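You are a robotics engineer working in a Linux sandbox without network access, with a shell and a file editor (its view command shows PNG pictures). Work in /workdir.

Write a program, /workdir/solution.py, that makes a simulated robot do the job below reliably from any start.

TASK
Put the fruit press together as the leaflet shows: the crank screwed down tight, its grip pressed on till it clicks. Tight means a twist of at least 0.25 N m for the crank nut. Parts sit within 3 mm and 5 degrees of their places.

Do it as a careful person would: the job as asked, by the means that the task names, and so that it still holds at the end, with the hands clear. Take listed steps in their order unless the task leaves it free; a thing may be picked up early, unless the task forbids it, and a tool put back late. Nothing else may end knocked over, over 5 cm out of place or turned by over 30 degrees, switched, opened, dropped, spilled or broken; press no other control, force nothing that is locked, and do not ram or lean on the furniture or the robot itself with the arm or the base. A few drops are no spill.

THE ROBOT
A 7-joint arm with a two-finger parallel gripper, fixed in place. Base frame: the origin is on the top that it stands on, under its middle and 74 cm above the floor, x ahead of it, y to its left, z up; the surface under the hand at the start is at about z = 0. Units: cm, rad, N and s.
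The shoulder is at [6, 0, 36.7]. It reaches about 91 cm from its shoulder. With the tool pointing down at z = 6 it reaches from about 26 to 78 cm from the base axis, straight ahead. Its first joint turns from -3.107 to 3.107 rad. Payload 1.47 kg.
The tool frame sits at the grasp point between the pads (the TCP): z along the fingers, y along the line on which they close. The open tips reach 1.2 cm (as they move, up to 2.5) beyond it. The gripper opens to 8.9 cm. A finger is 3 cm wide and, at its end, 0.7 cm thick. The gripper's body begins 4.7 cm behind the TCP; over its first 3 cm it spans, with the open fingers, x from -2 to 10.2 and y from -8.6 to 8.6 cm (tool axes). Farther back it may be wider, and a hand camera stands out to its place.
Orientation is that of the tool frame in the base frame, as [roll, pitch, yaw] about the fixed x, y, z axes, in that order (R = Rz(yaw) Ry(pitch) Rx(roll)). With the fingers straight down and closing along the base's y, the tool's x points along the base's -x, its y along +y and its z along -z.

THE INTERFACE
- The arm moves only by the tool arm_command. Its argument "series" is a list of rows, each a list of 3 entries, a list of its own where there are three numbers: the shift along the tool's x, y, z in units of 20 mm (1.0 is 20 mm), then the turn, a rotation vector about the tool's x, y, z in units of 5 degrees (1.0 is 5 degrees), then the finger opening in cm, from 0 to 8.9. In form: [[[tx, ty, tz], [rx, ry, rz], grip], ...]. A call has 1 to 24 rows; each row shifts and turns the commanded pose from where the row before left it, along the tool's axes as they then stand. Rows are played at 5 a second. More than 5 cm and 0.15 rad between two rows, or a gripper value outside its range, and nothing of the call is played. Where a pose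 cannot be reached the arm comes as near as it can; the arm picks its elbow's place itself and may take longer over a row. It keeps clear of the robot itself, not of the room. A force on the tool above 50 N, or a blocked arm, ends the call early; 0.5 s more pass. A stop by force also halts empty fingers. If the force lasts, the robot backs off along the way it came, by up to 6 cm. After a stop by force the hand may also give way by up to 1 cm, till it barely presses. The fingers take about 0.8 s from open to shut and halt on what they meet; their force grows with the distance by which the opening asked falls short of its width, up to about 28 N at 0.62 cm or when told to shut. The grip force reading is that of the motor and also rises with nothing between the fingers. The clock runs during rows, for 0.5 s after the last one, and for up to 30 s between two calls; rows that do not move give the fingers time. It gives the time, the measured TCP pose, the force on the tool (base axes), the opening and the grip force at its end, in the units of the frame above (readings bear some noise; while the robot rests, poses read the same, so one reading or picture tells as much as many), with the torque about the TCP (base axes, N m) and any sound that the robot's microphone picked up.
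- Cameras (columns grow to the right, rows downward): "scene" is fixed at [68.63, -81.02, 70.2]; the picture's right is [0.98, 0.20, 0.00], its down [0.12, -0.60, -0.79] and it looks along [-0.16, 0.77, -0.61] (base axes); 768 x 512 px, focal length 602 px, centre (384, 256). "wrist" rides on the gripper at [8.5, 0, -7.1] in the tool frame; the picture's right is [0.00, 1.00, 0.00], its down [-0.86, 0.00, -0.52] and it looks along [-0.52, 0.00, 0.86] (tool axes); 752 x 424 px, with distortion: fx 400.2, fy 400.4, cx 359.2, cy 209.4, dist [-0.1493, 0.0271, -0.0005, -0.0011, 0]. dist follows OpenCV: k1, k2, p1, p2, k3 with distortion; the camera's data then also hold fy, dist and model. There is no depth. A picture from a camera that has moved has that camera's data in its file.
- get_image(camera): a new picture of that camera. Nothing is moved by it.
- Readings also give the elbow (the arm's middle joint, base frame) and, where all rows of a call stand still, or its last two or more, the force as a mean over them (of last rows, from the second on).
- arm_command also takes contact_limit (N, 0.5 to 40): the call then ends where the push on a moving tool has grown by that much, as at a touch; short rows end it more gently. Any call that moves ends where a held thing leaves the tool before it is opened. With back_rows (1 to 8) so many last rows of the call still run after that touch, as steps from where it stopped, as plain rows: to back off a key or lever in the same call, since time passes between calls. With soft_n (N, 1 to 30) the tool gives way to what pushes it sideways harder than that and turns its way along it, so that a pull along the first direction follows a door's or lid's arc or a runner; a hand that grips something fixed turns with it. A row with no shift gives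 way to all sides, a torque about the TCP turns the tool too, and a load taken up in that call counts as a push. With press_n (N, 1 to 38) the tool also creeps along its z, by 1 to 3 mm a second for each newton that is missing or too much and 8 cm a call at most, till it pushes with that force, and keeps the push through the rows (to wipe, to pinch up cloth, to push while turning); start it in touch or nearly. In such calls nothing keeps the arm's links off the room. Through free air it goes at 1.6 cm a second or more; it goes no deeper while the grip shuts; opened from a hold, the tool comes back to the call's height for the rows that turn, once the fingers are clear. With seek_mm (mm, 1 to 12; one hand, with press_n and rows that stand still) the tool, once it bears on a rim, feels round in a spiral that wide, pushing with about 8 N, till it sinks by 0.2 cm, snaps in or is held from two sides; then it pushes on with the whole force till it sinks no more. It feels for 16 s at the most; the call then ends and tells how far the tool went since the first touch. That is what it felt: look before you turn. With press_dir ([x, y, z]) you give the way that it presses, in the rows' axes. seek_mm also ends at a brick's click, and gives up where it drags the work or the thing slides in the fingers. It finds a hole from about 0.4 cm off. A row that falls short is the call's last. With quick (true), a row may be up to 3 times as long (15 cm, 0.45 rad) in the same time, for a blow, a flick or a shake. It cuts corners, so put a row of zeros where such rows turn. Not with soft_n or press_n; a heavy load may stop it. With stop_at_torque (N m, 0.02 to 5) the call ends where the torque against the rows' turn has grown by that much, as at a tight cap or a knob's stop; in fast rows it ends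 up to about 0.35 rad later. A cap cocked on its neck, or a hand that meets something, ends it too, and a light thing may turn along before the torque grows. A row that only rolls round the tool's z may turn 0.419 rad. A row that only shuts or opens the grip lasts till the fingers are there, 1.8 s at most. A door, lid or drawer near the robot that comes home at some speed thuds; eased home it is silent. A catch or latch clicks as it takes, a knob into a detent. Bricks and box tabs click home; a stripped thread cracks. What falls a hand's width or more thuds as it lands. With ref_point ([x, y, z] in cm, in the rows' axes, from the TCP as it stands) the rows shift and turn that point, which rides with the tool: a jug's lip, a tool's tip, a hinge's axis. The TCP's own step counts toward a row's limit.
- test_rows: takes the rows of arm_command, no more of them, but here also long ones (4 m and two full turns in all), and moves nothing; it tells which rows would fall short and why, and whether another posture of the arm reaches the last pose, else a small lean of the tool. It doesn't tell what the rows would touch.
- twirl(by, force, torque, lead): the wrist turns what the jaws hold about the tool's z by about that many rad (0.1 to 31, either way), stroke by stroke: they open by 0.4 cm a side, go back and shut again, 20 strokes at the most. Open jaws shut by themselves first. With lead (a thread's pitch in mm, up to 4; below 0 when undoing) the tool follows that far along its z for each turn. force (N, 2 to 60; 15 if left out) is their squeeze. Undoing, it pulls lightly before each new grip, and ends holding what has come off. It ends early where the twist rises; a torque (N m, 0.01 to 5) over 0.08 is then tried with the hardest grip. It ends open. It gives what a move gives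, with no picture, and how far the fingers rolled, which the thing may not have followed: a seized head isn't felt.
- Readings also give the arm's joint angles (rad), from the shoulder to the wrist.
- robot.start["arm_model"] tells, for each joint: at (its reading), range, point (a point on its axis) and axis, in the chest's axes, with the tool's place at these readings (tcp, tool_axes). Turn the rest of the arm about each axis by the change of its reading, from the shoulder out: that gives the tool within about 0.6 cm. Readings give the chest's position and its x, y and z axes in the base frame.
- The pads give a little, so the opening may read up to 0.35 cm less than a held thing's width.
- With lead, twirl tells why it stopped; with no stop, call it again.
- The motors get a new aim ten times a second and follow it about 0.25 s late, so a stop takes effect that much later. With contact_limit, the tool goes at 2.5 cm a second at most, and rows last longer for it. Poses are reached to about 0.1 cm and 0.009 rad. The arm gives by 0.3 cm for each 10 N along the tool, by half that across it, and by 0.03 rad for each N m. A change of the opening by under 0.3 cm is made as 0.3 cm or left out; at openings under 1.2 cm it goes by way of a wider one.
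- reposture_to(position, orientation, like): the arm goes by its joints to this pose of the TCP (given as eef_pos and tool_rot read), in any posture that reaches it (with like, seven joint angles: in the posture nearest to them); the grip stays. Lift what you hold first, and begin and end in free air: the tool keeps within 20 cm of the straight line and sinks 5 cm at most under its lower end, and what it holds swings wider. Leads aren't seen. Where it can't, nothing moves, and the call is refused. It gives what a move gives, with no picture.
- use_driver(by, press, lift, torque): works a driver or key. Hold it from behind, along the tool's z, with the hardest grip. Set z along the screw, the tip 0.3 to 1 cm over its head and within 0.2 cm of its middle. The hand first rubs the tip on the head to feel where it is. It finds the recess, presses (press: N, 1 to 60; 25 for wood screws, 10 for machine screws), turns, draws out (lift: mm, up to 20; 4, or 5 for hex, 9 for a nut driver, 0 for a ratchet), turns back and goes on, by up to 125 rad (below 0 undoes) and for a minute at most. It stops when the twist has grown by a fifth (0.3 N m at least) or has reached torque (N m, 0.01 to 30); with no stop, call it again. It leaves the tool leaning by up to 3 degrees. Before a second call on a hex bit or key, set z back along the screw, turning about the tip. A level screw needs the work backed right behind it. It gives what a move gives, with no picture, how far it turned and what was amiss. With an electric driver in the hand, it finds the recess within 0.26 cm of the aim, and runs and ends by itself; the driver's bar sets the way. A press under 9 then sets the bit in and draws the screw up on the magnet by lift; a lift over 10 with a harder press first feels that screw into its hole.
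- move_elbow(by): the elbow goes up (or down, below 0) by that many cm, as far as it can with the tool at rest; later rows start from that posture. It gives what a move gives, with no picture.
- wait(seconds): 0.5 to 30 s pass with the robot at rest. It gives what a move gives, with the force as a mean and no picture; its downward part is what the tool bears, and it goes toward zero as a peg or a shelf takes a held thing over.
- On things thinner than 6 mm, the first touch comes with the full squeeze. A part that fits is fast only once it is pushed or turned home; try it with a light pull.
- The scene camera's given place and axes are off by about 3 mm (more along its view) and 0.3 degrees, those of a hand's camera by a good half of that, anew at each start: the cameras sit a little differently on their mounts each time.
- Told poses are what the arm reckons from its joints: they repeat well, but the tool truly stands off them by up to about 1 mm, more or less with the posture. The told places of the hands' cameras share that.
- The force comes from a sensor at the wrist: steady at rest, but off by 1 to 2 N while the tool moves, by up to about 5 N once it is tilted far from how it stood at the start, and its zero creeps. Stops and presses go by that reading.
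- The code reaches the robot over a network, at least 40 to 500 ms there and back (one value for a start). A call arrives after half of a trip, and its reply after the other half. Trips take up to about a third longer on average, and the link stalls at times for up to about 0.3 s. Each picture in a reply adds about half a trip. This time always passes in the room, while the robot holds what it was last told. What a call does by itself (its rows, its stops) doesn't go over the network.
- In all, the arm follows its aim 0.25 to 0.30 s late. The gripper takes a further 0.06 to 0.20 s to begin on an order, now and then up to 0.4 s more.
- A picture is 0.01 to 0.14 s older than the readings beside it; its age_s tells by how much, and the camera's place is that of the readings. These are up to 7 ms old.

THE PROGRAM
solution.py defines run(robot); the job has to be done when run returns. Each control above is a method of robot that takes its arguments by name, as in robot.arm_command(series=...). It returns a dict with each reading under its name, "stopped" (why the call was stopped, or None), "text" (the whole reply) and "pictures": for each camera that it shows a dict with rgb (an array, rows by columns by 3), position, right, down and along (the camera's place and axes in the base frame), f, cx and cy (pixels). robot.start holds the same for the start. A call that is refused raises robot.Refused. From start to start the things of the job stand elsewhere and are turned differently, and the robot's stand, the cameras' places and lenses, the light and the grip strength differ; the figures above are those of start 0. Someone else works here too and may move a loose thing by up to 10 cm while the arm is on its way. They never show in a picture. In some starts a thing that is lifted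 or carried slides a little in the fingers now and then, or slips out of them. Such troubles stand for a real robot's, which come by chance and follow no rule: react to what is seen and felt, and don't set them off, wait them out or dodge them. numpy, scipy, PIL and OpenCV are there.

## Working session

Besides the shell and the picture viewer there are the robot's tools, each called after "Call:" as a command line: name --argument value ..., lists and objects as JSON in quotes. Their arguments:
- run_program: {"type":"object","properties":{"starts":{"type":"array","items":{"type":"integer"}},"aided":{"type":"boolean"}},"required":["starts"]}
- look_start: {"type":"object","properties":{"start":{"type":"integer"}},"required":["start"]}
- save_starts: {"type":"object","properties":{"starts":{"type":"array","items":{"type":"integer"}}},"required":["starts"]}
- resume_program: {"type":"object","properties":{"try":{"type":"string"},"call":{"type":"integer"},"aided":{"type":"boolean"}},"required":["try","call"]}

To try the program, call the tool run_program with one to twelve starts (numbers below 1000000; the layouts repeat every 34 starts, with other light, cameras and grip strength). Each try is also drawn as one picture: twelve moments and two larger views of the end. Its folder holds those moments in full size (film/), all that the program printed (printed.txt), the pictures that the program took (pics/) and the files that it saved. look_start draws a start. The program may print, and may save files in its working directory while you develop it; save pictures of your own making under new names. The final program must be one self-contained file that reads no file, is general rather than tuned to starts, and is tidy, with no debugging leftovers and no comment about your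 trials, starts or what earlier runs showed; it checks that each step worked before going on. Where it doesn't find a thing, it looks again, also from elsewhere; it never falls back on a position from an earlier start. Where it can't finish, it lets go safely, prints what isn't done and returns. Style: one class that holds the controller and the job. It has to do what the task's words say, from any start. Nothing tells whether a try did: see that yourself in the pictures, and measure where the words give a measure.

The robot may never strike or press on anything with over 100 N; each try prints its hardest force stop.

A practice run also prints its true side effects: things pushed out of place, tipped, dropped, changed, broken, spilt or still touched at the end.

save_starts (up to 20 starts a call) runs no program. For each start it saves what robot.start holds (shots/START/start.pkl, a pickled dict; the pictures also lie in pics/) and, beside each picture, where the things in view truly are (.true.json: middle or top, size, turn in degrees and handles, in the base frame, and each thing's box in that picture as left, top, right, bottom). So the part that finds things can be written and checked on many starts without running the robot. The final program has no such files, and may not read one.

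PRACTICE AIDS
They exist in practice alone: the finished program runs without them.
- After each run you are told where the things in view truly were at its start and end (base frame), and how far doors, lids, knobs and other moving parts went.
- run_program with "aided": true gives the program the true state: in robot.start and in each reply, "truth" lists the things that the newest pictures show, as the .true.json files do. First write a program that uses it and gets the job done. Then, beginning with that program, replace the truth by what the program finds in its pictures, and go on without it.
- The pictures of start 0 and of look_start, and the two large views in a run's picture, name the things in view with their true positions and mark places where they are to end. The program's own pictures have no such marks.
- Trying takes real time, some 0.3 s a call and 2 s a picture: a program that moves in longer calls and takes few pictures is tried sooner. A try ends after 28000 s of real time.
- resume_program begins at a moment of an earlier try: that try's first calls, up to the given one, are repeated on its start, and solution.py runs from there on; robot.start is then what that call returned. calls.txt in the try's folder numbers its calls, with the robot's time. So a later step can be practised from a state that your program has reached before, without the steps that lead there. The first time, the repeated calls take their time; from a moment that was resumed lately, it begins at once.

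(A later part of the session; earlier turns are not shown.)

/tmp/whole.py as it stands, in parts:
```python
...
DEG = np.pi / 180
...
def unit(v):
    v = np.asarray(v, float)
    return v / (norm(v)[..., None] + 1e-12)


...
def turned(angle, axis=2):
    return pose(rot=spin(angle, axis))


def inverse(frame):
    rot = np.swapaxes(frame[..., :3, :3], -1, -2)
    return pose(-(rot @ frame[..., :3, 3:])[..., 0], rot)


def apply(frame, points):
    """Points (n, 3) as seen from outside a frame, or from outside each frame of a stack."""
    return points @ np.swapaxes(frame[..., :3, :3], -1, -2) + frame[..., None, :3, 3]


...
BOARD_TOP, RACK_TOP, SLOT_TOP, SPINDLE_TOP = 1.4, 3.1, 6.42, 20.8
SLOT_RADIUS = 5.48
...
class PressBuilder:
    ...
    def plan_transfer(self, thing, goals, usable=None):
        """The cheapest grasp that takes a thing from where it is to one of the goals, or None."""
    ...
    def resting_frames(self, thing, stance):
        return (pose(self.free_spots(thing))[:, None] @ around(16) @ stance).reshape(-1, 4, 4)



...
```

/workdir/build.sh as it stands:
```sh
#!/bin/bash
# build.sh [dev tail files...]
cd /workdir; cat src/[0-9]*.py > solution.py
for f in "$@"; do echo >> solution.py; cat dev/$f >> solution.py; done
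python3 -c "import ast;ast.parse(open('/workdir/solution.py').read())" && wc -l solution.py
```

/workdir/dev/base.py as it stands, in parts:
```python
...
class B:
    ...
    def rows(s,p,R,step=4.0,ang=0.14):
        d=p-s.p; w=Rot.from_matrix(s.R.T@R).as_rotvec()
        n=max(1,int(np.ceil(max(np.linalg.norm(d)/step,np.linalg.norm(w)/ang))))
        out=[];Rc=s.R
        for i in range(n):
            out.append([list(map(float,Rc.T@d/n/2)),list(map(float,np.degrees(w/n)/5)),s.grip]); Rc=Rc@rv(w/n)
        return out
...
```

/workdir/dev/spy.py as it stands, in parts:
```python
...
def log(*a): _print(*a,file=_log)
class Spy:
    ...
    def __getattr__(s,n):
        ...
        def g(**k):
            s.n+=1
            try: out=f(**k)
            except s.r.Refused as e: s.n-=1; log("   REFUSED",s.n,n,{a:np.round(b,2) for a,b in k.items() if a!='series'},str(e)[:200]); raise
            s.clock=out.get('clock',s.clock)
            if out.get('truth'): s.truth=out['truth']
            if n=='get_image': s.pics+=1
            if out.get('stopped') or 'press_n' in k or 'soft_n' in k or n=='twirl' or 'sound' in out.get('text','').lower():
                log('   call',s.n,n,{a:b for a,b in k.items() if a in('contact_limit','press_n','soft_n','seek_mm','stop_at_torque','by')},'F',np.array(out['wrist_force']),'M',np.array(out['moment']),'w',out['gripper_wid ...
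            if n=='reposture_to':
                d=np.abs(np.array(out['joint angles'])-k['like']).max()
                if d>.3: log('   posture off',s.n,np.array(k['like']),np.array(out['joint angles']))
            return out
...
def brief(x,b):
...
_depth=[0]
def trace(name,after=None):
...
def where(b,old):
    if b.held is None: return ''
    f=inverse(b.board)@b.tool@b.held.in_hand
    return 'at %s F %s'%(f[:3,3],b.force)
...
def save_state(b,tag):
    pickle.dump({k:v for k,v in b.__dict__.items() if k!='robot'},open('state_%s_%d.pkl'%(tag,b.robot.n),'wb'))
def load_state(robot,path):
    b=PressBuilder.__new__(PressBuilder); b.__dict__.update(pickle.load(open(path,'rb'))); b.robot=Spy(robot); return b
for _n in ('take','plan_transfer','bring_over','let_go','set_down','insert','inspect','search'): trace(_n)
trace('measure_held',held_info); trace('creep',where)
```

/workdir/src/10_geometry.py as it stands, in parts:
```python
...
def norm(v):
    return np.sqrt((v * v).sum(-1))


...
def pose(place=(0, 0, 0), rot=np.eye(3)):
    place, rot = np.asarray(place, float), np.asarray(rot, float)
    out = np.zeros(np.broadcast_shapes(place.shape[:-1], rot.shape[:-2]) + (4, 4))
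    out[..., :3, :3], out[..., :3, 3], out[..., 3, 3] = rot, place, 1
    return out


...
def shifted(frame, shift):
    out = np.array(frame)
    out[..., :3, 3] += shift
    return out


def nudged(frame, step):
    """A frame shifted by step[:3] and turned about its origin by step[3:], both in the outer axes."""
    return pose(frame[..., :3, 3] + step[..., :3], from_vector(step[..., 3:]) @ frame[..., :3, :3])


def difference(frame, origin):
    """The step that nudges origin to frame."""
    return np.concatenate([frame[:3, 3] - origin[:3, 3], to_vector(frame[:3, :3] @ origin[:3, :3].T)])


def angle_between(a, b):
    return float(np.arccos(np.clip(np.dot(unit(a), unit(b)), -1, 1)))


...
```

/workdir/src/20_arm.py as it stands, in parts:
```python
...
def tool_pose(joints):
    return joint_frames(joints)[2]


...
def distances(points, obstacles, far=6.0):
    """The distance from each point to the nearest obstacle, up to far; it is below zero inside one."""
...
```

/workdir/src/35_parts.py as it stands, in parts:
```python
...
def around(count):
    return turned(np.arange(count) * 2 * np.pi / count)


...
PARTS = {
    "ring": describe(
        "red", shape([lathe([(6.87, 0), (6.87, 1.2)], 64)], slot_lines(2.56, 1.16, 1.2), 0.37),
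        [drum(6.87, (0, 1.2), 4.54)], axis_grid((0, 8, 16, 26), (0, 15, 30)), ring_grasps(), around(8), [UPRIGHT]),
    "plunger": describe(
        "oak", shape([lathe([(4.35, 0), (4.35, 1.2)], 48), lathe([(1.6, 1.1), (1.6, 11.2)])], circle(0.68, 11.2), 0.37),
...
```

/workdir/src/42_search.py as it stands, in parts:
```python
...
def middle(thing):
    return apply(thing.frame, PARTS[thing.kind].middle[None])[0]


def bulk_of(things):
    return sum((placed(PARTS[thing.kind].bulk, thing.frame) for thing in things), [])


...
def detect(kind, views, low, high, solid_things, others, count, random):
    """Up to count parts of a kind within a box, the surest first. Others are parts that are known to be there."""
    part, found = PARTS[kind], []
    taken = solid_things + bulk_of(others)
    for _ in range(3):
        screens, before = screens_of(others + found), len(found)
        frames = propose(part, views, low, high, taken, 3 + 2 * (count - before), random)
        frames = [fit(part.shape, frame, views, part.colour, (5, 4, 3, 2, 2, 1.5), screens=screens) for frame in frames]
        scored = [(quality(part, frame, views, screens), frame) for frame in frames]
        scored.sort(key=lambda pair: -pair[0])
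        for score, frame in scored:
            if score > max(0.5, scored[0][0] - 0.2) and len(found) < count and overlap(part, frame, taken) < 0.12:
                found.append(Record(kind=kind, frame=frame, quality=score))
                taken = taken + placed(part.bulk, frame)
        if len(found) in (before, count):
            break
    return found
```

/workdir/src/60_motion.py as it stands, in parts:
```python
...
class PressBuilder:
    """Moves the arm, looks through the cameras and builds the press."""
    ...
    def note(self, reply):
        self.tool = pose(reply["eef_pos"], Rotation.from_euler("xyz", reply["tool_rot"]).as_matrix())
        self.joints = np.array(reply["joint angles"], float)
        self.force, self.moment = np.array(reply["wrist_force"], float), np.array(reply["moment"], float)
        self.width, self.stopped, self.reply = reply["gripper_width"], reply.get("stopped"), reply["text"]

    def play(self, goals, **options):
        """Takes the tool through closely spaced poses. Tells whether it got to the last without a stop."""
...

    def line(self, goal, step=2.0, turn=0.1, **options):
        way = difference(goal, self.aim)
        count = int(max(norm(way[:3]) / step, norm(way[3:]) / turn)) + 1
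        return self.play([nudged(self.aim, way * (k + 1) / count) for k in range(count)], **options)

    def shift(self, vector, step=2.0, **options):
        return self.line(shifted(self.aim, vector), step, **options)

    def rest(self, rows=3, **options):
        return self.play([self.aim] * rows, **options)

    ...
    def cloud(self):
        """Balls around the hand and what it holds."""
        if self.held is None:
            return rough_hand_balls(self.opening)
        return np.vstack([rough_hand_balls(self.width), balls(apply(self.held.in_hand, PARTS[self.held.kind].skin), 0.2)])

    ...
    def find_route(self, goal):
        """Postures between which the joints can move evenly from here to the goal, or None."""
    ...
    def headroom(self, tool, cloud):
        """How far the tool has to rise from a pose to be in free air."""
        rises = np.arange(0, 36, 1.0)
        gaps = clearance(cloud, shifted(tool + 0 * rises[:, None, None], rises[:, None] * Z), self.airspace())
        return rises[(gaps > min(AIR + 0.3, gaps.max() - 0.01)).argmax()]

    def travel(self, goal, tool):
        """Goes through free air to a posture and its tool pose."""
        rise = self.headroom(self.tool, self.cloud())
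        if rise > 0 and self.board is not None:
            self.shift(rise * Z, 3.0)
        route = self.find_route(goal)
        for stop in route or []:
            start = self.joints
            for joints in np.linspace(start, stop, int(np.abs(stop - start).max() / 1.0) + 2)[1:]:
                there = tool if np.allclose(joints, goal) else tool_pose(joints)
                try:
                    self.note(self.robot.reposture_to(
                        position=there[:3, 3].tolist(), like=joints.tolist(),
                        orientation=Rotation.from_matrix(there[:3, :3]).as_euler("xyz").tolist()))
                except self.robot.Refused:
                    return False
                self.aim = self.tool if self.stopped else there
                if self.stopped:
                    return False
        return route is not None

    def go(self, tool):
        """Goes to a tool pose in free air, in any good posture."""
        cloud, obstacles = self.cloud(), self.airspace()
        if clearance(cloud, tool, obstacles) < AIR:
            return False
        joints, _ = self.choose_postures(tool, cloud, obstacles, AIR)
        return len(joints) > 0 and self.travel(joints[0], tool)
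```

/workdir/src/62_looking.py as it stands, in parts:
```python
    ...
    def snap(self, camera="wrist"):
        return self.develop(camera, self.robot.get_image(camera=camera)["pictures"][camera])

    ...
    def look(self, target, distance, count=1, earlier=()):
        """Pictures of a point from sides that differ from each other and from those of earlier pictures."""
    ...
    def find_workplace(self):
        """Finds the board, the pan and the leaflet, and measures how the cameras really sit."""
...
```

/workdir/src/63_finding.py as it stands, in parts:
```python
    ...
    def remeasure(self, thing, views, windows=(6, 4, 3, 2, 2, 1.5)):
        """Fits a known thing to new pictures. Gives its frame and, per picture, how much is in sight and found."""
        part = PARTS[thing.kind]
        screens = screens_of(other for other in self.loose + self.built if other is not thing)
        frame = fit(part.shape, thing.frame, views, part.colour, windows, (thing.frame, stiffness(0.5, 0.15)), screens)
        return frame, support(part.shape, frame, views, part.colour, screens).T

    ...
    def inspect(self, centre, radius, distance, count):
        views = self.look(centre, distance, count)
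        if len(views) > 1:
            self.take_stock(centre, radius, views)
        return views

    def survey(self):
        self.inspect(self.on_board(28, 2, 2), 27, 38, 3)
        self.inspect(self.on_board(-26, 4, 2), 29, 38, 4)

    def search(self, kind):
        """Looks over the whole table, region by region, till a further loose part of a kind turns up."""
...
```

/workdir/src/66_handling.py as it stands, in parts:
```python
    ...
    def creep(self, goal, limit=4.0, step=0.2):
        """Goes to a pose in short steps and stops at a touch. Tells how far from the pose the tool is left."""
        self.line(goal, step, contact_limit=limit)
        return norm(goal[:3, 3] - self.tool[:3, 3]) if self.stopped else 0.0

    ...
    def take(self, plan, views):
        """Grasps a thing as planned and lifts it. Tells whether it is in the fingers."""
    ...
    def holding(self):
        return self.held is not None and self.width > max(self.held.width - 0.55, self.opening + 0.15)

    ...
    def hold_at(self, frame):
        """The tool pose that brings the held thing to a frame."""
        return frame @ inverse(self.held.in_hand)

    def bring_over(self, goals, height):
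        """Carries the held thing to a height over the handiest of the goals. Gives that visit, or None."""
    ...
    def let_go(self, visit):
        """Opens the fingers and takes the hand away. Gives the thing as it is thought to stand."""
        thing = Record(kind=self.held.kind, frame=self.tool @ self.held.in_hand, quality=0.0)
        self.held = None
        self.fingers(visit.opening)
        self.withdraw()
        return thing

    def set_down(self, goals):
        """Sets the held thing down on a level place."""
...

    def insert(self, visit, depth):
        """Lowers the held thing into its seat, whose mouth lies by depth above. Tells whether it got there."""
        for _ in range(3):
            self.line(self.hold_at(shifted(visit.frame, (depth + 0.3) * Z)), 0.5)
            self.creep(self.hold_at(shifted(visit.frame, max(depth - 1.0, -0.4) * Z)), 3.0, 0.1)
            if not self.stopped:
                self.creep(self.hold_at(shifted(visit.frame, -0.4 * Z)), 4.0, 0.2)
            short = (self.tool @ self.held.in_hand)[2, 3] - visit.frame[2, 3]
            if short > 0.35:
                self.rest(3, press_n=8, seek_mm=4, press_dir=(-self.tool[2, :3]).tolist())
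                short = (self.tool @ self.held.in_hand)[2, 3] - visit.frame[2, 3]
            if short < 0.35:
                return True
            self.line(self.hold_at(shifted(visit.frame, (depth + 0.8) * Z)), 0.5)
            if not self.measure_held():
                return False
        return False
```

```bash
cd /workdir && python3 - <<'EOF'
p='src/60_motion.py'; s=open(p).read()
a=s.index("    def line(self"); b=s.index("    def shift(self")
s=s[:a]+'''    def line(self, goal, step=2.0, turn=0.1, **options):
        return self.play(between(self.aim, goal, step, turn), **options)

'''+s[b:]
a=s.index("    def travel(self"); b=s.index("    def go(self")
s=s[:a]+'''    def reposture(self, joints, tool):
        """Goes to a nearby posture and its tool pose: by the joints or, if that is refused, by the same way in rows."""
        try:
            self.note(self.robot.reposture_to(position=tool[:3, 3].tolist(), like=joints.tolist(),
                                              orientation=Rotation.from_matrix(tool[:3, :3]).as_euler("xyz").tolist()))
        except self.robot.Refused:
            way = [self.aim, *tool_pose(np.linspace(self.joints, joints, 7)[1:-1]), tool]
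            return self.play(sum((between(a, b, 3.0, 0.12) for a, b in zip(way, way[1:])), []))
        self.aim = self.tool if self.stopped else tool
        return not self.stopped

    def travel(self, goal, tool):
        """Goes through free air to a posture and its tool pose."""
        rise = self.headroom(self.tool, self.cloud())
        if rise > 0 and self.board is not None:
            self.shift(rise * Z, 3.0)
        route = self.find_route(goal)
        for stop in route or []:
            for joints in np.linspace(self.joints, stop, int(np.abs(stop - self.joints).max() / 1.0) + 2)[1:]:
                if not self.reposture(joints, tool if np.allclose(joints, goal) else tool_pose(joints)):
                    return False
        return route is not None

'''+s[b:]
open(p,'w').write(s)
p='src/10_geometry.py'; s=open(p).read()
s=s.replace('''def angle_between''','''def between(start, goal, step, turn):
    """Evenly spaced frames from after the start up to the goal."""
    way = difference(goal, start)
    count = int(max(norm(way[:3]) / step, norm(way[3:]) / turn)) + 1
    return [nudged(start, way * (k + 1) / count) for k in range(count)]


def angle_between''')
open(p,'w').write(s)
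EOF
cat > dev/e2.py <<'EOF'
def run(robot):
    b=load_state(robot,'/workdir/runs/010_start0/state_survey_53.pkl'); b.note(robot.start); b.aim=b.tool
    T=b.tool
    def show(tag): d=difference(b.tool,T); a=difference(b.aim,T); log(tag,'aim',a[:3],(a[3:]*1000).round(1),'got',d[:3],(d[3:]*1000).round(1),b.force)
    for k in list(range(1,9))+list(range(7,-3,-1)):
        b.play([shifted(T,[0.03*k,0,0])]); show('x')
    for k in range(1,8):
        b.play([nudged(T,np.array([0,0,0,0.003*k,0,0]))]); show('rx')
    r=np.random.default_rng(0)
    for k in range(8):
        b.line(nudged(T,r.normal(0,1,6)*[.5,.5,.5,.02,.02,.02])); d=difference(b.tool,b.aim); log('rand',d[:3],(d[3:]*1000).round(1),b.force)
        b.rest(2); d=difference(b.tool,b.aim); log('rest',d[:3],(d[3:]*1000).round(1),b.force)
EOF
./build.sh spy.py e2.py
```

```text
1654 solution.py
```

Call:
resume_program --try "010_start0" --call 53

```text
start 0: the program ran to its end; ended at 123 s after 41 calls; force stops 0; side effects: none; picture: runs/012_start0/film.png
truly, at the start (base frame, cm): oak stave middle [24.8, 49.9, 0.5], turned 177.0 degrees; oak stave middle [19.4, 35.4, 1.9], turned 139.0 degrees; oak stave middle [28.9, 23.7, 3.4], turned -135.0 degrees; oak stave middle [33.0, 20.2, 1.9], turned -134.0 degrees; oak stave middle [32.1, 20.4, 3.3], turned 168.0 degrees; oak stave middle [26.1, 27.1, 3.3], turned -159.0 degrees; oak stave middle [25.7, 15.6, 1.9], turned -114.0 degrees; oak stave middle [42.0, 18.1, 1.9], turned 131.0 degrees; slotted ring middle [52.6, -22.9, 2.0], turned -173.0 degrees; pressing plunger middle [76.9, -23.9, 7.0], turned -109.0 degrees; spacer block middle [61.2, -35.1, 2.9], turned -76.0 degrees; thrust washer middle [26.7, 7.1, 1.8],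 turned 158.0 degrees; crank nut middle [69.3, -12.6, 2.7], turned 47.0 degrees; crank grip middle [17.6, 13.1, 2.6], turned 149.0 degrees; press pan middle [41.5, -0.9, 11.1], turned -45.0 degrees; fruit press board middle [44.2, 1.8, 1.6], turned -45.0 degrees
truly, at the end (base frame, cm): oak stave middle [24.8, 49.9, 0.5], turned 177.0 degrees; oak stave middle [19.4, 35.4, 1.9], turned 139.0 degrees; oak stave middle [28.7, 23.8, 3.4], turned -135.0 degrees; oak stave middle [33.0, 20.2, 1.9], turned -134.0 degrees; oak stave middle [32.1, 20.4, 3.3], turned 168.0 degrees; oak stave middle [26.0, 27.2, 3.3], turned -158.0 degrees; oak stave middle [25.7, 15.6, 1.9], turned -114.0 degrees; oak stave middle [42.0, 18.1, 1.9], turned 131.0 degrees; slotted ring middle [52.6, -22.9, 2.0], turned -173.0 degrees; pressing plunger middle [76.9, -23.9, 7.0], turned -109.0 degrees; spacer block middle [61.2, -35.1, 2.9], turned -76.0 degrees; thrust washer middle [26.7, 7.1, 1.8], turned 158.0 degrees; crank nut middle [69.3, -12.6, 2.7], turned 47.0 degrees; crank grip middle [17.6, 13.1, 2.6], turned 149.0 degrees; press pan middle [41.5, -0.9, 11.1], turned -45.0 degrees; fruit press board middle [44.2, 1.8, 1.6], turned -45.0 degrees
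```

```bash
cd /workdir && cat runs/012_start0/log.txt | sed 's/  */ /g'
```

```text
x aim [0.03 0. 0. ] [0. 0. 0.] got [0.01 0.01 0. ] [-1. 2. -4.3] [ 0.6 -0.4 -0.1]
x aim [0.06 0. 0. ] [0. 0. 0.] got [0.11 0.03 0.01] [-1. 2. -4.3] [ 0.1 -0.4 0.2]
x aim [0.09 0. 0. ] [0. 0. 0.] got [0.1 0.03 0.01] [-1. 2. -4.3] [ 0.3 -0.3 0. ]
x aim [0.12 0. 0. ] [0. 0. 0.] got [0.1 0.03 0.01] [-1. 2. -4.3] [ 0.2 -0.3 0. ]
x aim [0.15 0. 0. ] [0. 0. 0.] got [ 0.22 -0.04 0.01] [-1. 2. -4.3] [ 0.3 -0.4 -0.1]
x aim [0.18 0. 0. ] [0. 0. 0.] got [ 0.21 -0.04 0.01] [-1. 2. -4.3] [ 0.4 -0.5 -0.2]
x aim [0.21 0. 0. ] [0. 0. 0.] got [ 0.21 -0.04 0.01] [-1. 2. -4.3] [ 0.4 -0.2 -0.3]
x aim [0.24 0. 0. ] [0. 0. 0.] got [ 0.32 -0.02 0.01] [-1. 2. -4.3] [ 0.6 -0.6 0. ]
x aim [0.21 0. 0. ] [0. 0. 0.] got [ 0.21 -0.04 0. ] [-1. 2. -4.3] [ 0.3 -0.5 -0.2]
x aim [0.18 0. 0. ] [0. 0. 0.] got [ 0.22 -0.04 0. ] [-1. 2. -4.3] [ 0.3 -0.4 -0.1]
x aim [0.15 0. 0. ] [0. 0. 0.] got [ 0.22 -0.04 0. ] [-1. 2. -4.3] [ 0.3 -0.7 0. ]
x aim [0.12 0. 0. ] [0. 0. 0.] got [0.16 0. 0. ] [-1. 2. -4.3] [ 0.3 -0.7 -0.2]
x aim [0.09 0. 0. ] [0. 0. 0.] got [ 0.18 -0.02 -0.02] [-1. 2. -4.3] [ 0. -0.5 0.1]
x aim [0.06 0. 0. ] [0. 0. 0.] got [ 0.06 -0.04 -0.02] [-1. 2. -4.3] [ 0.1 -0.5 -0.1]
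x aim [0.03 0. 0. ] [0. 0. 0.] got [ 0.07 -0.04 -0.02] [-1. 2. -4.3] [-0.2 -0.3 -0.2]
x aim [0. 0. 0.] [0. 0. 0.] got [ 0.07 -0.04 -0.02] [-1. 2. -4.3] [ 0. -0.5 -0.1]
x aim [-0.03 0. 0. ] [0. 0. 0.] got [-0.06 0.04 -0.03] [-1. 2. -4.3] [ 0.3 -0.5 -0.1]
x aim [-0.06 0. 0. ] [0. 0. 0.] got [-0.05 0.04 -0.02] [-1. 2. -4.3] [ 0.4 -0.3 -0.3]
rx aim [0. 0. 0.] [ 3. 0. -0.] got [-0.05 0.04 -0.02] [-1. 2. -4.3] [ 0.5 -0.5 -0.4]
rx aim [0. 0. 0.] [ 6. -0. -0.] got [-0.05 0.04 -0.02] [-1. 2. -4.3] [ 0.2 -0.5 -0.1]
rx aim [0. 0. 0.] [ 9. 0. -0.] got [ 0.03 -0.04 -0.01] [ 7.8 4. -4.6] [ 0. -0.5 -0.2]
rx aim [0. 0. 0.] [12. -0. -0.] got [ 0.03 -0.04 -0.02] [ 7.8 4. -4.6] [ 0.4 -0.4 -0.3]
rx aim [0. 0. 0.] [15. -0. -0.] got [ 0.03 -0.04 -0.01] [ 7.8 4. -4.6] [-0.2 -0.5 -0.5]
rx aim [0. 0. 0.] [18. 0. -0.] got [ 0.04 -0.06 -0.02] [16.3 5. -4.8] [ 0.2 -0.5 -0.4]
rx aim [0. 0. 0.] [21. 0. -0.] got [ 0.03 -0.05 -0.02] [16.3 5. -2.8] [ 0.2 -0.5 -0.2]
rand [ 0.06 0.01 -0. ] [-0.9 3.7 -1.9] [ 0.2 -0.5 -0.2]
rest [0.06 0.02 0.01] [-0.9 3.7 -1.9] [ 0.4 -0.3 -0.3]
rand [0.03 0.03 0.06] [-3. 0.2 -5.5] [ 0.4 -0.4 -0.1]
rest [ 0.03 -0.01 0.04] [-3. -1.8 -3.5] [ 0.2 -0.5 -0.2]
rand [ 0.06 -0.06 -0.06] [-0.5 -3.2 -6. ] [ 0.2 -0.3 -0.4]
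rest [ 0.07 -0.04 -0.05] [-0.5 -1.2 -6. ] [ 0.3 -0.5 -0.1]
rand [ 0. -0.04 -0.02] [-2.5 1.4 -5.8] [ 0.1 -0.6 -0.2]
rest [ 0.01 -0.02 0. ] [-2.5 -0.6 -5.8] [ 0.1 -0.6 -0.2]
rand [0.01 0.02 0.04] [-1.3 -3. -2.2] [ 0. -0.6 0. ]
rest [0.01 0.01 0.02] [-1.3 -3. -2.2] [ 0.1 -0.6 -0.3]
rand [-0.04 0. -0.01] [-3.1 0.7 -4.5] [ 0.3 -0.4 -0.3]
rest [-0.02 0. -0.01] [-4. 0.7 -4.8] [ 0.3 -0.4 -0.5]
rand [0.05 0.01 0.01] [ 1.8 -0.4 -2.3] [-0.1 -0.6 -0.2]
rest [0.05 0.02 0.02] [ 1.8 -0.4 -2.3] [-0.1 -0.4 -0.1]
rand [-0.01 0.01 0.02] [-1. -1.3 -1.3] [ 0.2 -0.3 -0.2]
rest [-0.03 -0. 0.02] [ 0. -3.3 -1. ] [ 0.3 -0.3 -0.4]
```

```bash
cd /workdir && grep -c "def reposture" src/60_motion.py && python3 - <<'EOF'
p='src/66_handling.py'; s=open(p).read()
a=s.index("    def insert(self")
s=s[:a]+'''    def height_over(self, frame):
        return (self.tool @ self.held.in_hand)[2, 3] - frame[2, 3]

    def sink(self, seat, height, limit, step):
        """Lowers the held thing straight down to a height over its seat, or till it is held back."""
        self.creep(shifted(self.aim, (height + seat[2, 3] - (self.aim @ self.held.in_hand)[2, 3]) * Z), limit, step)

    def insert(self, seat, mouth):
        """Lowers the held thing into its seat, which it meets at the mouth's height. Tells whether it got there."""
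        self.line(self.hold_at(shifted(seat, (mouth + 0.35) * Z)), 0.5)
        self.rest()
        zero = self.force
        self.sink(seat, max(mouth - 0.8, -0.3), 3.0, 0.08)
        for _ in range(10):
            if not self.stopped and self.height_over(seat) > 0.9:
                self.sink(seat, 0.6, 5.0, 0.4)
            if not self.stopped:
                self.sink(seat, -0.3, 4.0, 0.1)
            if not self.holding() or self.height_over(seat) < 0.2:
                return self.holding()
            self.shift(-0.2 * Z)
            self.rest()
            push = self.force - zero
            if push[2] > 2 and norm(push[:2]) < 0.3 * push[2] and self.height_over(seat) > mouth - 0.3:
                self.rest(press_n=6, seek_mm=4, press_dir=(-self.tool[2, :3]).tolist())
                if self.height_over(seat) > mouth - 0.4:
                    return False
                self.stopped = None
            elif norm(push[:2]) > 0.8:
                self.shift(unit(push * [1, 1, 0]) * np.clip(0.03 * norm(push[:2]), 0.06, 0.2))
            elif push[2] > 12:
                return False
        return False

'''
open(p,'w').write(s)
EOF
cat > src/70_job.py <<'EOF'
    # Building

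    def covered(self, thing):
        """Whether another loose thing lies on it."""
        rising = apply(thing.frame, PARTS[thing.kind].core) + np.arange(0.6, 3.1, 0.3)[:, None, None] * Z
        return distances(rising, bulk_of(other for other in self.loose if other is not thing)).min() < 0

    def candidates(self, kind):
        """The loose things of a kind, those that are easiest to take first."""
        things = [thing for thing in self.loose if thing.kind == kind]
        return sorted(things, key=lambda thing: 3 * self.covered(thing) - 2 * thing.quality - 0.1 * middle(thing)[2]
                      + 1.5 * thing.failures)

    def fetch(self, kind, goals):
        """Takes a part in a grasp that fits one of the goals, or else moves one so that the next try can."""
        if not self.candidates(kind) and not self.search(kind):
            return False
        first = self.candidates(kind)[0]
        centre = middle(first)
        views = self.inspect(centre, 12, 25, 2 if first.quality > 0.75 and not first.failures else 3)
        first.failures += 1
        near = [thing for thing in self.candidates(kind) if norm(middle(thing) - centre) < 9 and thing.quality > 0.6]
        near = [thing for thing in near if not self.covered(thing)] or near
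        for thing in near:
            plan = self.plan_transfer(thing, goals)
            if plan:
                return self.take(plan, views)
        for stance in PARTS[kind].stances:
            for thing in near:
                plan = self.plan_transfer(thing, self.resting_frames(thing, stance))
                if plan:
                    if self.take(plan, views):
                        self.set_down(plan.goals)
                    return False
        return False

    def put_aside(self):
        """Empties the hand: sets down what it holds, or opens it if that is gone."""
        if self.holding():
            self.shift(self.headroom(self.aim, self.cloud()) * Z, 1.0, contact_limit=15)
            for stance in PARTS[self.held.kind].stances:
                if self.holding() and self.set_down(self.resting_frames(self.held, stance)):
                    return
        if self.held is not None and not self.holding():
            self.held = None

    def seated(self, thing, seat, views):
        """Whether the pictures show a thing in its seat."""
        thing.frame = seat
        frame, (share, found) = self.remeasure(thing, views)
        thing.frame, thing.quality = frame, share @ found / (share.sum() + 1e-6)
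        return (share.sum() > 0.2 and thing.quality > 0.6 and norm(frame[:3, 3] - seat[:3, 3]) < 0.25
                and angle_between(frame[:3, 2], seat[:3, 2]) < 4 * DEG)

    def fit_part(self, kind, goals, mouth):
        """Puts a part in its seat; the goals are the frames at which it sits there."""
        for _ in range(10):
            if self.holding() or self.fetch(kind, goals):
                visit = self.bring_over(goals, mouth + 0.8)
                if visit and self.insert(visit.frame, mouth):
                    thing = self.let_go(visit)
                    if self.seated(thing, visit.frame, [self.snap()]) or self.seated(thing, visit.frame, self.look(middle(thing), 25, 2)):
                        self.built.append(thing)
                        return True
            self.put_aside()
        return False

    def stave_seat(self, slot):
        return self.board @ turned((slot - 2) * np.pi / 4) @ pose((0, SLOT_RADIUS, SLOT_TOP + 3.75))

EOF
sed -i 's/found.append(Record(kind=kind, frame=frame, quality=score))/found.append(Record(kind=kind, frame=frame, quality=score, failures=0))/' src/42_search.py
sed -i 's/frame=self.tool @ self.held.in_hand, quality=0.0)/frame=self.tool @ self.held.in_hand, quality=1.0, failures=0)/' src/66_handling.py
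python3 - <<'EOF'
p='/workdir/dev/spy.py'; s=open(p).read()
s=s.replace("for _n in ('take','plan_transfer','bring_over','let_go','set_down','insert','inspect','search'): trace(_n)\ntrace('measure_held',held_info); trace('creep',where)\n",
'''for _n in ('take','plan_transfer','bring_over','let_go','set_down','inspect','search','fit_part','put_aside'): trace(_n)
trace('measure_held',held_info); trace('sink',where); trace('insert',where)
_seated=PressBuilder.seated
def seated(b,thing,seat,views):
    o=_seated(b,thing,seat,views); d=difference(inverse(seat)@thing.frame,np.eye(4)); log(' '*_depth[0],'seated',o,len(views),d[:3],d[3:]/DEG,'q%.2f'%thing.quality); return o
PressBuilder.seated=seated
_rest=PressBuilder.rest
def rest(b,rows=3,**k):
    o=_rest(b,rows,**k)
    if rows>1: log(' '*_depth[0],'rest',where(b,None),b.moment)
    return o
PressBuilder.rest=rest
''')
a=s.index("                log('   call'"); b=s.index("            if n=='reposture_to':")
s=s[:a]+'''                extra=[l[:110] for l in out['text'].split('\\n') if not l.startswith(('clock','eef_pos','tool_rot','wrist_force','moment','gripper_width','grasp_force','joint','elbow','chest','mean force','stopped','truth'))]
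                if not('contact_limit' in k and 'changed by as much' in str(out.get('stopped'))) or extra: log('   call',s.n,n,{a:b for a,b in k.items() if a in('contact_limit','press_n','soft_n','seek_mm','stop_at_torque','by')},'F',np.array(out['wrist_force']),'M',np.array(out['moment']),'w',out['gripper_width'],'|',str(out.get('stopped'))[:90],'|',extra[:3])
'''+s[b:]
open(p,'w').write(s)
EOF
cat > dev/e1.py <<'EOF'
def run(robot):
    b=PressBuilder(Spy(robot)); b.find_workplace(); b.survey(); log(os.getcwd())
    log(' | '.join(brief(x,b) for x in b.loose))
    save_state(b,'survey')
    for k in range(8):
        if not b.fit_part('stave',b.stave_seat(k)@PARTS['stave'].likenesses,1.5): return
        save_state(b,'k%d'%k)
    b.fit_part('ring',b.board@pose((0,0,13.92))@around(8),1.5); save_state(b,'ring')
EOF
./build.sh spy.py e1.py
```

```text
1
1747 solution.py
```

Call:
run_program --starts '[1]'

```text
start 1: the program ran to its end; ended at 1393 s after 943 calls; force stops 0; side effects: none; picture: runs/013_start1/film.png
truly, at the start (base frame, cm): oak stave middle [28.9, 30.4, 3.6], turned -41.0 degrees; oak stave middle [29.1, 17.9, 3.6], turned 140.0 degrees; oak stave middle [25.9, 39.8, 1.9], turned -112.0 degrees; oak stave middle [19.9, 38.7, 5.3], turned -128.0 degrees; oak stave middle [13.4, 29.8, 1.9], turned 135.0 degrees; oak stave middle [22.6, 31.0, 1.9], turned -126.0 degrees; oak stave middle [38.3, 14.2, 1.9], turned 35.0 degrees; oak stave middle [53.4, 18.2, 5.3], turned 46.0 degrees; slotted ring middle [54.5, -18.4, 2.0], turned -45.0 degrees; pressing plunger middle [76.9, -21.0, 7.0], turned 22.0 degrees; spacer block middle [63.9, -26.3, 2.9], turned 51.0 degrees; thrust washer middle [15.8, 8.6, 1.8], turned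 -32.0 degrees; crank nut middle [60.7, -9.0, 2.7], turned 126.0 degrees; crank grip middle [29.2, 9.3, 2.6], turned 154.0 degrees; press pan middle [41.5, -0.9, 11.1], turned -45.0 degrees; fruit press board middle [44.2, 1.8, 1.6], turned -45.0 degrees
truly, at the end (base frame, cm): oak stave middle [42.4, 5.5, 10.2], turned -180.0 degrees; oak stave middle [46.3, 3.9, 10.2], turned -44.0 degrees; oak stave middle [47.9, 0.0, 10.2], turned 90.0 degrees; oak stave middle [36.9, 0.0, 10.2], turned -90.0 degrees; oak stave middle [38.6, 3.9, 10.2], turned 45.0 degrees; oak stave middle [22.6, 31.0, 1.9], turned -126.0 degrees; oak stave middle [38.5, -3.9, 10.2], turned -46.0 degrees; oak stave middle [46.3, -3.9, 10.2], turned 45.0 degrees; slotted ring middle [54.5, -18.4, 2.0], turned -45.0 degrees; pressing plunger middle [76.9, -21.0, 7.0], turned 22.0 degrees; spacer block middle [63.9, -26.3, 2.9], turned 51.0 degrees; thrust washer middle [15.8, 8.6, 1.8], turned -32.0 degrees; crank nut middle [60.7, -9.0, 2.7], turned 126.0 degrees; crank grip middle [29.2, 9.3, 2.6], turned 154.0 degrees; glazed planter middle [8.5, 72.1, 8.5], turned -45.0 degrees
```

```bash
cd /workdir && wc runs/013_start1/log.txt && sed 's/  */ /g; s/\[calls/[c/' runs/013_start1/log.txt | cut -c1-190 | head -120
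```

```text
  422  6621 38822 runs/013_start1/log.txt
 posture off 17 [-0.51 0.01 0.63 2.14 -0.05 1.08 -0.38] [-0.2 0.01 0.32 2.14 -0.05 1.09 -0.38]
inspect([ 63.53 -18.44 2. ], 27, 38, 3) -> [3] [c 31-41 pic 11 cpu 7] 
inspect([26.83 21.22 2. ], 29, 38, 4) -> [4] [c 42-57 pic 15 cpu 7] 
/workdir/runs/013_start1
ring[21.51 -4.5 2. ] t0 q0.85 | plunger[39.16 9.47 6.95] t0 q0.92 | spacer[33.76 -3.39 2.85] t1 q0.93 | nut[19.42 6.51 2.56] t94 q0.79 | washer[-24.94 -12.81 1.75] t5 q0.88 | grip[-15.96 -2.
 inspect([53.25 18.09 5.22], 12, 25, 2) -> [2] [c 58-68 pic 17 cpu 1] 
 plan_transfer(stave[-5.08 20.56 5.3 ] t0 q0.87, arr) -> plan(stave g157 w1.0 c1.2 tilt 20/20 open 3.2/3.2) [c 69-68 pic 17 cpu 1] 
 measure_held() -> True [c 79-79 pic 19 cpu 0] q0.83 w1.00 moved [0.03 0.02 0.1 ] [ 0. -0.23 -0.12]
 take(plan(stave g157 w1.0 c1.2 tilt 20/20 open 3.2/3.2), [2]) -> True [c 69-79 pic 19 cpu 0] 
 measure_held() -> True [c 83-83 pic 20 cpu 0] q0.88 w1.00 moved [ 0. -0.01 0. ] [0.03 0.04 0.15]
 measure_held() -> True [c 86-86 pic 21 cpu 0] q0.88 w1.00 moved [-0. 0. -0.] [-0.01 0.02 -0.03]
 bring_over(arr, 2.30) -> visit(tilt 20 open 3.4) [c 80-86 pic 21 cpu 0] 
 rest at [ 5.53 -0.07 12. ] F [-0.2 0. -0.3] [ 0.02 -0.03 -0.02]
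 sink(arr, 0.70, 3.00, 0.08) -> None [c 89-89 pic 21 cpu 0] at [ 5.57 -0.05 10.8 ] F [-0.2 0. -0.3]
 sink(arr, -0.30, 4.00, 0.10) -> None [c 90-90 pic 21 cpu 0] at [ 5.57 -0.03 10.09] F [-0.2 -0.1 0.6]
 insert(arr, 1.50) -> True [c 87-90 pic 21 cpu 0] at [ 5.57 -0.03 10.09] F [-0.2 -0.1 0.6]
 let_go(visit(tilt 20 open 3.4)) -> stave[ 5.57 -0.03 10.09] t0 q1.00 [c 91-92 pic 21 cpu 0] 
 seated True 1 [-0.15 0.01 -0. ] [-0.05 -0.49 -0.06] q0.75
fit_part(stave, arr, 1.50) -> True [c 58-93 pic 22 cpu 2] 
 inspect([19.85 38.65 5.27], 12, 25, 2) -> [2] [c 94-100 pic 24 cpu 1] 
 plan_transfer(stave[-39.74 16.38 1.95] t91 q0.75, arr) -> plan(stave g87 w3.3 c5.8 tilt 41/50 open 4.1/5.5) [c 101-100 pic 24 cpu 0] 
 measure_held() -> True [c 112-112 pic 26 cpu 0] q0.90 w3.35 moved [-0.08 -0.02 0.05] [-0.7 0.34 0.61]
 take(plan(stave g87 w3.3 c5.8 tilt 41/50 open 4.1/5.5), [2]) -> True [c 101-112 pic 26 cpu 0] 
 measure_held() -> True [c 117-117 pic 27 cpu 0] q0.96 w3.35 moved [-0.05 -0. 0.06] [-0.04 0.35 -0.06]
 measure_held() -> True [c 120-120 pic 28 cpu 0] q0.93 w3.35 moved [0.01 0. 0. ] [-0.15 -0.38 -0.01]
 bring_over(arr, 2.30) -> visit(tilt 50 open 5.7) [c 113-120 pic 28 cpu 0] 
 rest at [ 3.89 3.85 12.09] F [-0.5 0. -0.7] [-0.07 0.04 -0.01]
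 sink(arr, 0.70, 3.00, 0.08) -> None [c 123-123 pic 28 cpu 0] at [ 3.88 3.83 11.32] F [-0.9 -0.3 0.3]
 rest at [ 3.88 3.84 11.31] F [-1.7 -0.3 4.9] [-0.04 0.22 -0.12]
 sink(arr, 0.60, 5.00, 0.40) -> None [c 127-127 pic 28 cpu 0] at [ 3.9 3.88 11.3 ] F [ 1.4 -0.5 0. ]
 rest at [ 3.91 3.88 11.27] F [ 1.6 -0.5 3.7] [-0.03 0.05 -0.07]
 sink(arr, 0.60, 5.00, 0.40) -> None [c 131-131 pic 28 cpu 0] at [ 3.93 3.89 11.12] F [ 2.1 -0.5 -1.5]
 rest at [ 3.94 3.85 11.01] F [ 2.4 -0.4 1.1] [-0.06 0.02 -0.07]
 sink(arr, -0.30, 4.00, 0.10) -> None [c 135-135 pic 28 cpu 0] at [ 3.9 3.86 10.91] F [-0.1 -0.4 -1.3]
 rest at [ 3.91 3.87 10.9 ] F [-1. -0.1 2.2] [-0.06 0.12 -0.12]
 sink(arr, -0.30, 4.00, 0.10) -> None [c 138-138 pic 28 cpu 0] at [ 3.91 3.88 10.79] F [-0.6 -0.3 -1.4]
 rest at [ 3.92 3.89 10.77] F [-1.7 -0.2 2.1] [-0.05 0.08 -0.29]
 sink(arr, -0.30, 4.00, 0.10) -> None [c 142-142 pic 28 cpu 0] at [ 3.93 3.87 10.72] F [-0.7 -0.2 -0.5]
 rest at [ 3.94 3.88 10.69] F [-2.1 -0.3 4.1] [-0.05 0.13 -0.27]
 sink(arr, -0.30, 4.00, 0.10) -> None [c 146-146 pic 28 cpu 0] at [ 3.93 3.87 10.67] F [-0.7 -0.5 -0.1]
 rest at [ 3.91 3.87 10.66] F [ 0.6 -0.5 3.5] [-0.06 0.06 -0.22]
 sink(arr, -0.30, 4.00, 0.10) -> None [c 150-150 pic 28 cpu 0] at [ 3.91 3.87 10.63] F [-0.7 -0.5 0.2]
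 rest at [ 3.92 3.89 10.6 ] F [-0.2 -0.5 3.9] [-0.06 0.06 -0.21]
 sink(arr, -0.30, 4.00, 0.10) -> None [c 153-153 pic 28 cpu 0] at [ 3.93 3.85 10.5 ] F [-0.7 -0.4 -1.5]
 rest at [ 3.93 3.86 10.49] F [-1.4 -0.4 2.3] [-0.06 0.03 -0.26]
 sink(arr, -0.30, 4.00, 0.10) -> None [c 157-157 pic 28 cpu 0] at [ 3.92 3.86 10.46] F [-0.9 -0.3 0.1]
 rest at [ 3.88 3.87 10.45] F [ 0.5 -0.7 3.5] [-0.05 0.01 -0.24]
 insert(arr, 1.50) -> False [c 121-160 pic 28 cpu 0] at [ 3.88 3.87 10.44] F [ 0.5 -0.7 3.3]
 measure_held() -> True [c 164-164 pic 29 cpu 0] q0.84 w3.32 moved [-0. 0.02 -0.05] [ 0.32 -0.74 -0.46]
 measure_held() -> True [c 167-167 pic 30 cpu 0] q0.85 w3.32 moved [ 0.02 -0. -0.03] [ 0.05 -0.31 -0.03]
 bring_over(arr, 0.80) -> visit(tilt 50 open 5.7) [c 162-167 pic 30 cpu 0] 
 let_go(visit(tilt 50 open 5.7)) -> stave[ 16.08 -22.1 5.16] t0 q1.00 [c 170-171 pic 30 cpu 0] 
 set_down(arr) -> True [c 162-171 pic 30 cpu 0] 
 put_aside() -> None [c 161-171 pic 30 cpu 0] 
 posture off 174 [-0.41 -0.02 -0.42 2.47 0.14 0.67 1.68] [-0.73 -0.02 -0.1 2.46 0.15 0.68 1.67]
 posture off 177 [-1.17 0.01 0.47 2.44 -0.02 0.69 0.1 ] [-0.64 0.01 -0.07 2.44 -0.01 0.69 0.09]
 posture off 178 [-1.39 0.02 0.76 2.43 -0.1 0.7 -0.69] [-0.59 0.01 -0.04 2.43 -0.08 0.7 -0.71]
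 inspect([ 38.05 -27.01 5.16], 12, 25, 2) -> [2] [c 172-180 pic 32 cpu 1] 
 plan_transfer(stave[ 15.9 -16.74 1.34] t80 q0.89, arr) -> plan(stave g83 w3.3 c4.0 tilt 31/50 open 5.5/5.5) [c 181-180 pic 32 cpu 1] 
 measure_held() -> True [c 195-195 pic 34 cpu 0] q0.85 w3.35 moved [ 0.02 -0.01 0.22] [ 0.18 0.4 -0.2 ]
 take(plan(stave g83 w3.3 c4.0 tilt 31/50 open 5.5/5.5), [2]) -> True [c 181-195 pic 34 cpu 0] 
 measure_held() -> True [c 199-199 pic 35 cpu 0] q0.91 w3.35 moved [ 0.03 0. -0.05] [-0.17 0.66 -0. ]
 measure_held() -> True [c 202-202 pic 36 cpu 0] q0.86 w3.35 moved [-0.01 0. -0.05] [-0.11 0.58 -0.22]
 bring_over(arr, 2.30) -> visit(tilt 50 open 5.7) [c 196-202 pic 36 cpu 0] 
 rest at [ 3.84 3.89 12.07] F [-0.1 0.3 -0.9] [-0.09 0.09 0.03]
 sink(arr, 0.70, 3.00, 0.08) -> None [c 205-205 pic 36 cpu 0] at [ 3.87 3.91 11.37] F [-0.6 -0.2 -0.2]
 rest at [ 3.9 3.93 11.35] F [-0.5 -0.2 4.3] [-0.04 0.18 -0.04]
 sink(arr, 0.60, 5.00, 0.40) -> None [c 208-208 pic 36 cpu 0] at [ 3.95 4.01 11.29] F [1. 0.2 0. ]
 rest at [ 3.94 4. 11.29] F [1. 0.1 4.1] [-0.08 0.1 -0.03]
 sink(arr, 0.60, 5.00, 0.40) -> None [c 212-212 pic 36 cpu 0] at [ 3.94 4. 11.27] F [ 1. -0.3 0.2]
 rest at [ 3.97 4. 11.26] F [0. 0.8 4.1] [ 0.01 0.17 -0.12]
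 sink(arr, 0.60, 5.00, 0.40) -> None [c 215-215 pic 36 cpu 0] at [ 3.96 4.01 11.26] F [ 0. -0.3 0.1]
 rest at [ 3.96 4.01 11.26] F [ 0.7 -0.3 4.1] [-0.05 0.15 -0.09]
 sink(arr, 0.60, 5.00, 0.40) -> None [c 219-219 pic 36 cpu 0] at [ 4.08 4.06 11.21] F [ 1.4 -0.2 -0.1]
 rest at [ 4.04 4.04 11.05] F [ 1.4 -0.1 1.2] [-0.03 0.03 -0.12]
 sink(arr, -0.30, 4.00, 0.10) -> None [c 223-223 pic 36 cpu 0] at [ 4.06 4.05 10.88] F [ 0.5 0. -1.1]
 rest at [ 4.09 4.04 10.76] F [-0.6 0.6 1.8] [ 0.03 0.15 -0.17]
 sink(arr, -0.30, 4.00, 0.10) -> None [c 226-226 pic 36 cpu 0] at [ 4.06 4.04 10.59] F [-0.4 0.1 -1.2]
 rest at [ 4.07 4.05 10.58] F [-1.1 0. 3.5] [-0.06 0.17 -0.22]
 sink(arr, -0.30, 4.00, 0.10) -> None [c 230-230 pic 36 cpu 0] at [ 4.04 4.01 10.38] F [ 0. -0.1 -3.3]
 rest at [ 4.04 4.01 10.38] F [-0.7 0.5 2. ] [-0.05 0.12 -0.18]
 sink(arr, -0.30, 4.00, 0.10) -> None [c 233-233 pic 36 cpu 0] at [ 4.04 4.01 10.3 ] F [-0.9 0.2 -0.9]
 insert(arr, 1.50) -> True [c 203-233 pic 36 cpu 0] at [ 4.04 4.01 10.3 ] F [-0.9 0.2 -0.9]
 let_go(visit(tilt 50 open 5.7)) -> stave[ 4.04 4.01 10.3 ] t0 q1.00 [c 234-235 pic 36 cpu 0] 
 seated True 1 [ 0.04 -0.1 -0.04] [ 0.05 -0.02 0.5 ] q0.99
fit_part(stave, arr, 1.50) -> True [c 94-236 pic 37 cpu 5] 
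 inspect([29. 17.92 3.6 ], 12, 25, 2) -> [2] [c 237-244 pic 39 cpu 0] 
 plan_transfer(stave[-22.11 3.19 3.62] t90 q0.89, arr) -> plan(stave g80 w3.3 c4.1 tilt 40/50 open 5.5/5.5) [c 245-244 pic 39 cpu 1] 
 measure_held() -> True [c 256-256 pic 41 cpu 0] q0.79 w3.32 moved [0.01 0.08 0.05] [-1.3 -0.22 -0.35]
 take(plan(stave g80 w3.3 c4.1 tilt 40/50 open 5.5/5.5), [2]) -> True [c 245-256 pic 41 cpu 0] 
 measure_held() -> True [c 260-260 pic 42 cpu 0] q0.70 w3.32 moved [ 0.01 0.03 -0.02] [-0.53 0.05 -0.07]
 measure_held() -> True [c 263-263 pic 43 cpu 0] q0.72 w3.32 moved [ 0.01 -0.04 -0.02] [0.37 0.05 0.21]
 bring_over(arr, 2.30) -> visit(tilt 50 open 5.7) [c 257-263 pic 43 cpu 1] 
 rest at [ 0.05 5.45 12.04] F [-0.5 -0.1 -0.7] [-0.07 0. 0.06]
 sink(arr, 0.70, 3.00, 0.08) -> None [c 266-266 pic 43 cpu 0] at [ 0.05 5.47 10.89] F [-0.2 0.1 -0.7]
 sink(arr, -0.30, 4.00, 0.10) -> None [c 267-267 pic 43 cpu 0] at [ 0.07 5.47 10.19] F [-0.7 -0.1 0.4]
 insert(arr, 1.50) -> True [c 264-267 pic 43 cpu 0] at [ 0.07 5.47 10.19] F [-0.7 -0.1 0.4]
 let_go(visit(tilt 50 open 5.7)) -> stave[ 0.07 5.47 10.19] t0 q1.00 [c 268-269 pic 43 cpu 0] 
 seated True 1 [ 0.05 -0.09 -0.09] [-0.83 -0.13 0.64] q0.92
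fit_part(stave, arr, 1.50) -> True [c 237-270 pic 44 cpu 2] 
 posture off 281 [ 1.27 -0.02 -0.48 2.51 0.14 0.68 1.2 ] [ 0.8 -0.02 -0.01 2.51 0.14 0.68 1.2 ]
 inspect([28.82 30.36 3.61], 12, 25, 2) -> [2] [c 271-282 pic 46 cpu 0] 
 plan_transfer(stave[-31.04 11.8 3.61] t81 q0.89, arr) -> plan(stave g56 w3.3 c3.0 tilt 21/60 open 5.5/5.5) [c 283-282 pic 46 cpu 1] 
 measure_held() -> True [c 294-294 pic 48 cpu 0] q0.88 w3.27 moved [0.01 0.03 0.18] [-0.2 -0.8 -0.22]
 take(plan(stave g56 w3.3 c3.0 tilt 21/60 open 5.5/5.5), [2]) -> True [c 283-294 pic 48 cpu 0] 
 measure_held() -> True [c 299-299 pic 49 cpu 0] q0.93 w3.27 moved [ 0.01 -0. -0.01] [ 0.08 0.07 -0.01]
 measure_held() -> True [c 302-302 pic 50 cpu 0] q0.89 w3.27 moved [-0. 0. 0.] [-0.27 0.06 0.06]
 bring_over(arr, 2.30) -> visit(tilt 61 open 5.6) [c 295-302 pic 50 cpu 0] 
 rest at [-3.92 3.86 11.99] F [ 0. 0.1 -0.7] [-0.08 0.02 0.01]
 sink(arr, 0.70, 3.00, 0.08) -> None [c 305-305 pic 50 cpu 0] at [-3.85 3.9 11.27] F [ 0.3 0.1 -1. ]
 rest at [-3.86 3.87 11.09] F [ 2.2 -0.2 0. ] [-0.17 -0.19 0.09]
 sink(arr, 0.60, 5.00, 0.40) -> None [c 309-309 pic 50 cpu 0] at [-3.85 3.9 10.81] F [ 0.4 0.3 -0.4]
 sink(arr, -0.30, 4.00, 0.10) -> None [c 310-310 pic 50 cpu 0] at [-3.84 3.92 10.12] F [-0.4 -0.7 -0.1]
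 insert(arr, 1.50) -> True [c 303-310 pic 50 cpu 0] at [-3.84 3.92 10.12] F [-0.4 -0.7 -0.1]
 let_go(visit(tilt 61 open 5.6)) -> stave[-3.84 3.92 10.12] t0 q1.00 [c 311-312 pic 50 cpu 0] 
 seated True 1 [-0.04 -0.06 -0.1 ] [-0.9 -0.13 0.17] q0.97
fit_part(stave, arr, 1.50) -> True [c 271-313 pic 51 cpu 1] 
 inspect([22.63 30.83 1.63], 12, 25, 2) -> [2] [c 314-321 pic 53 cpu 0] 
 plan_transfer(stave[-35.88 7.84 1.94] t90 q0.93, arr) -> None [c 322-321 pic 53 cpu 0] 
 plan_transfer(stave[-35.88 7.84 1.94] t90 q0.93, arr) -> None [c 322-321 pic 53 cpu 0] 
```

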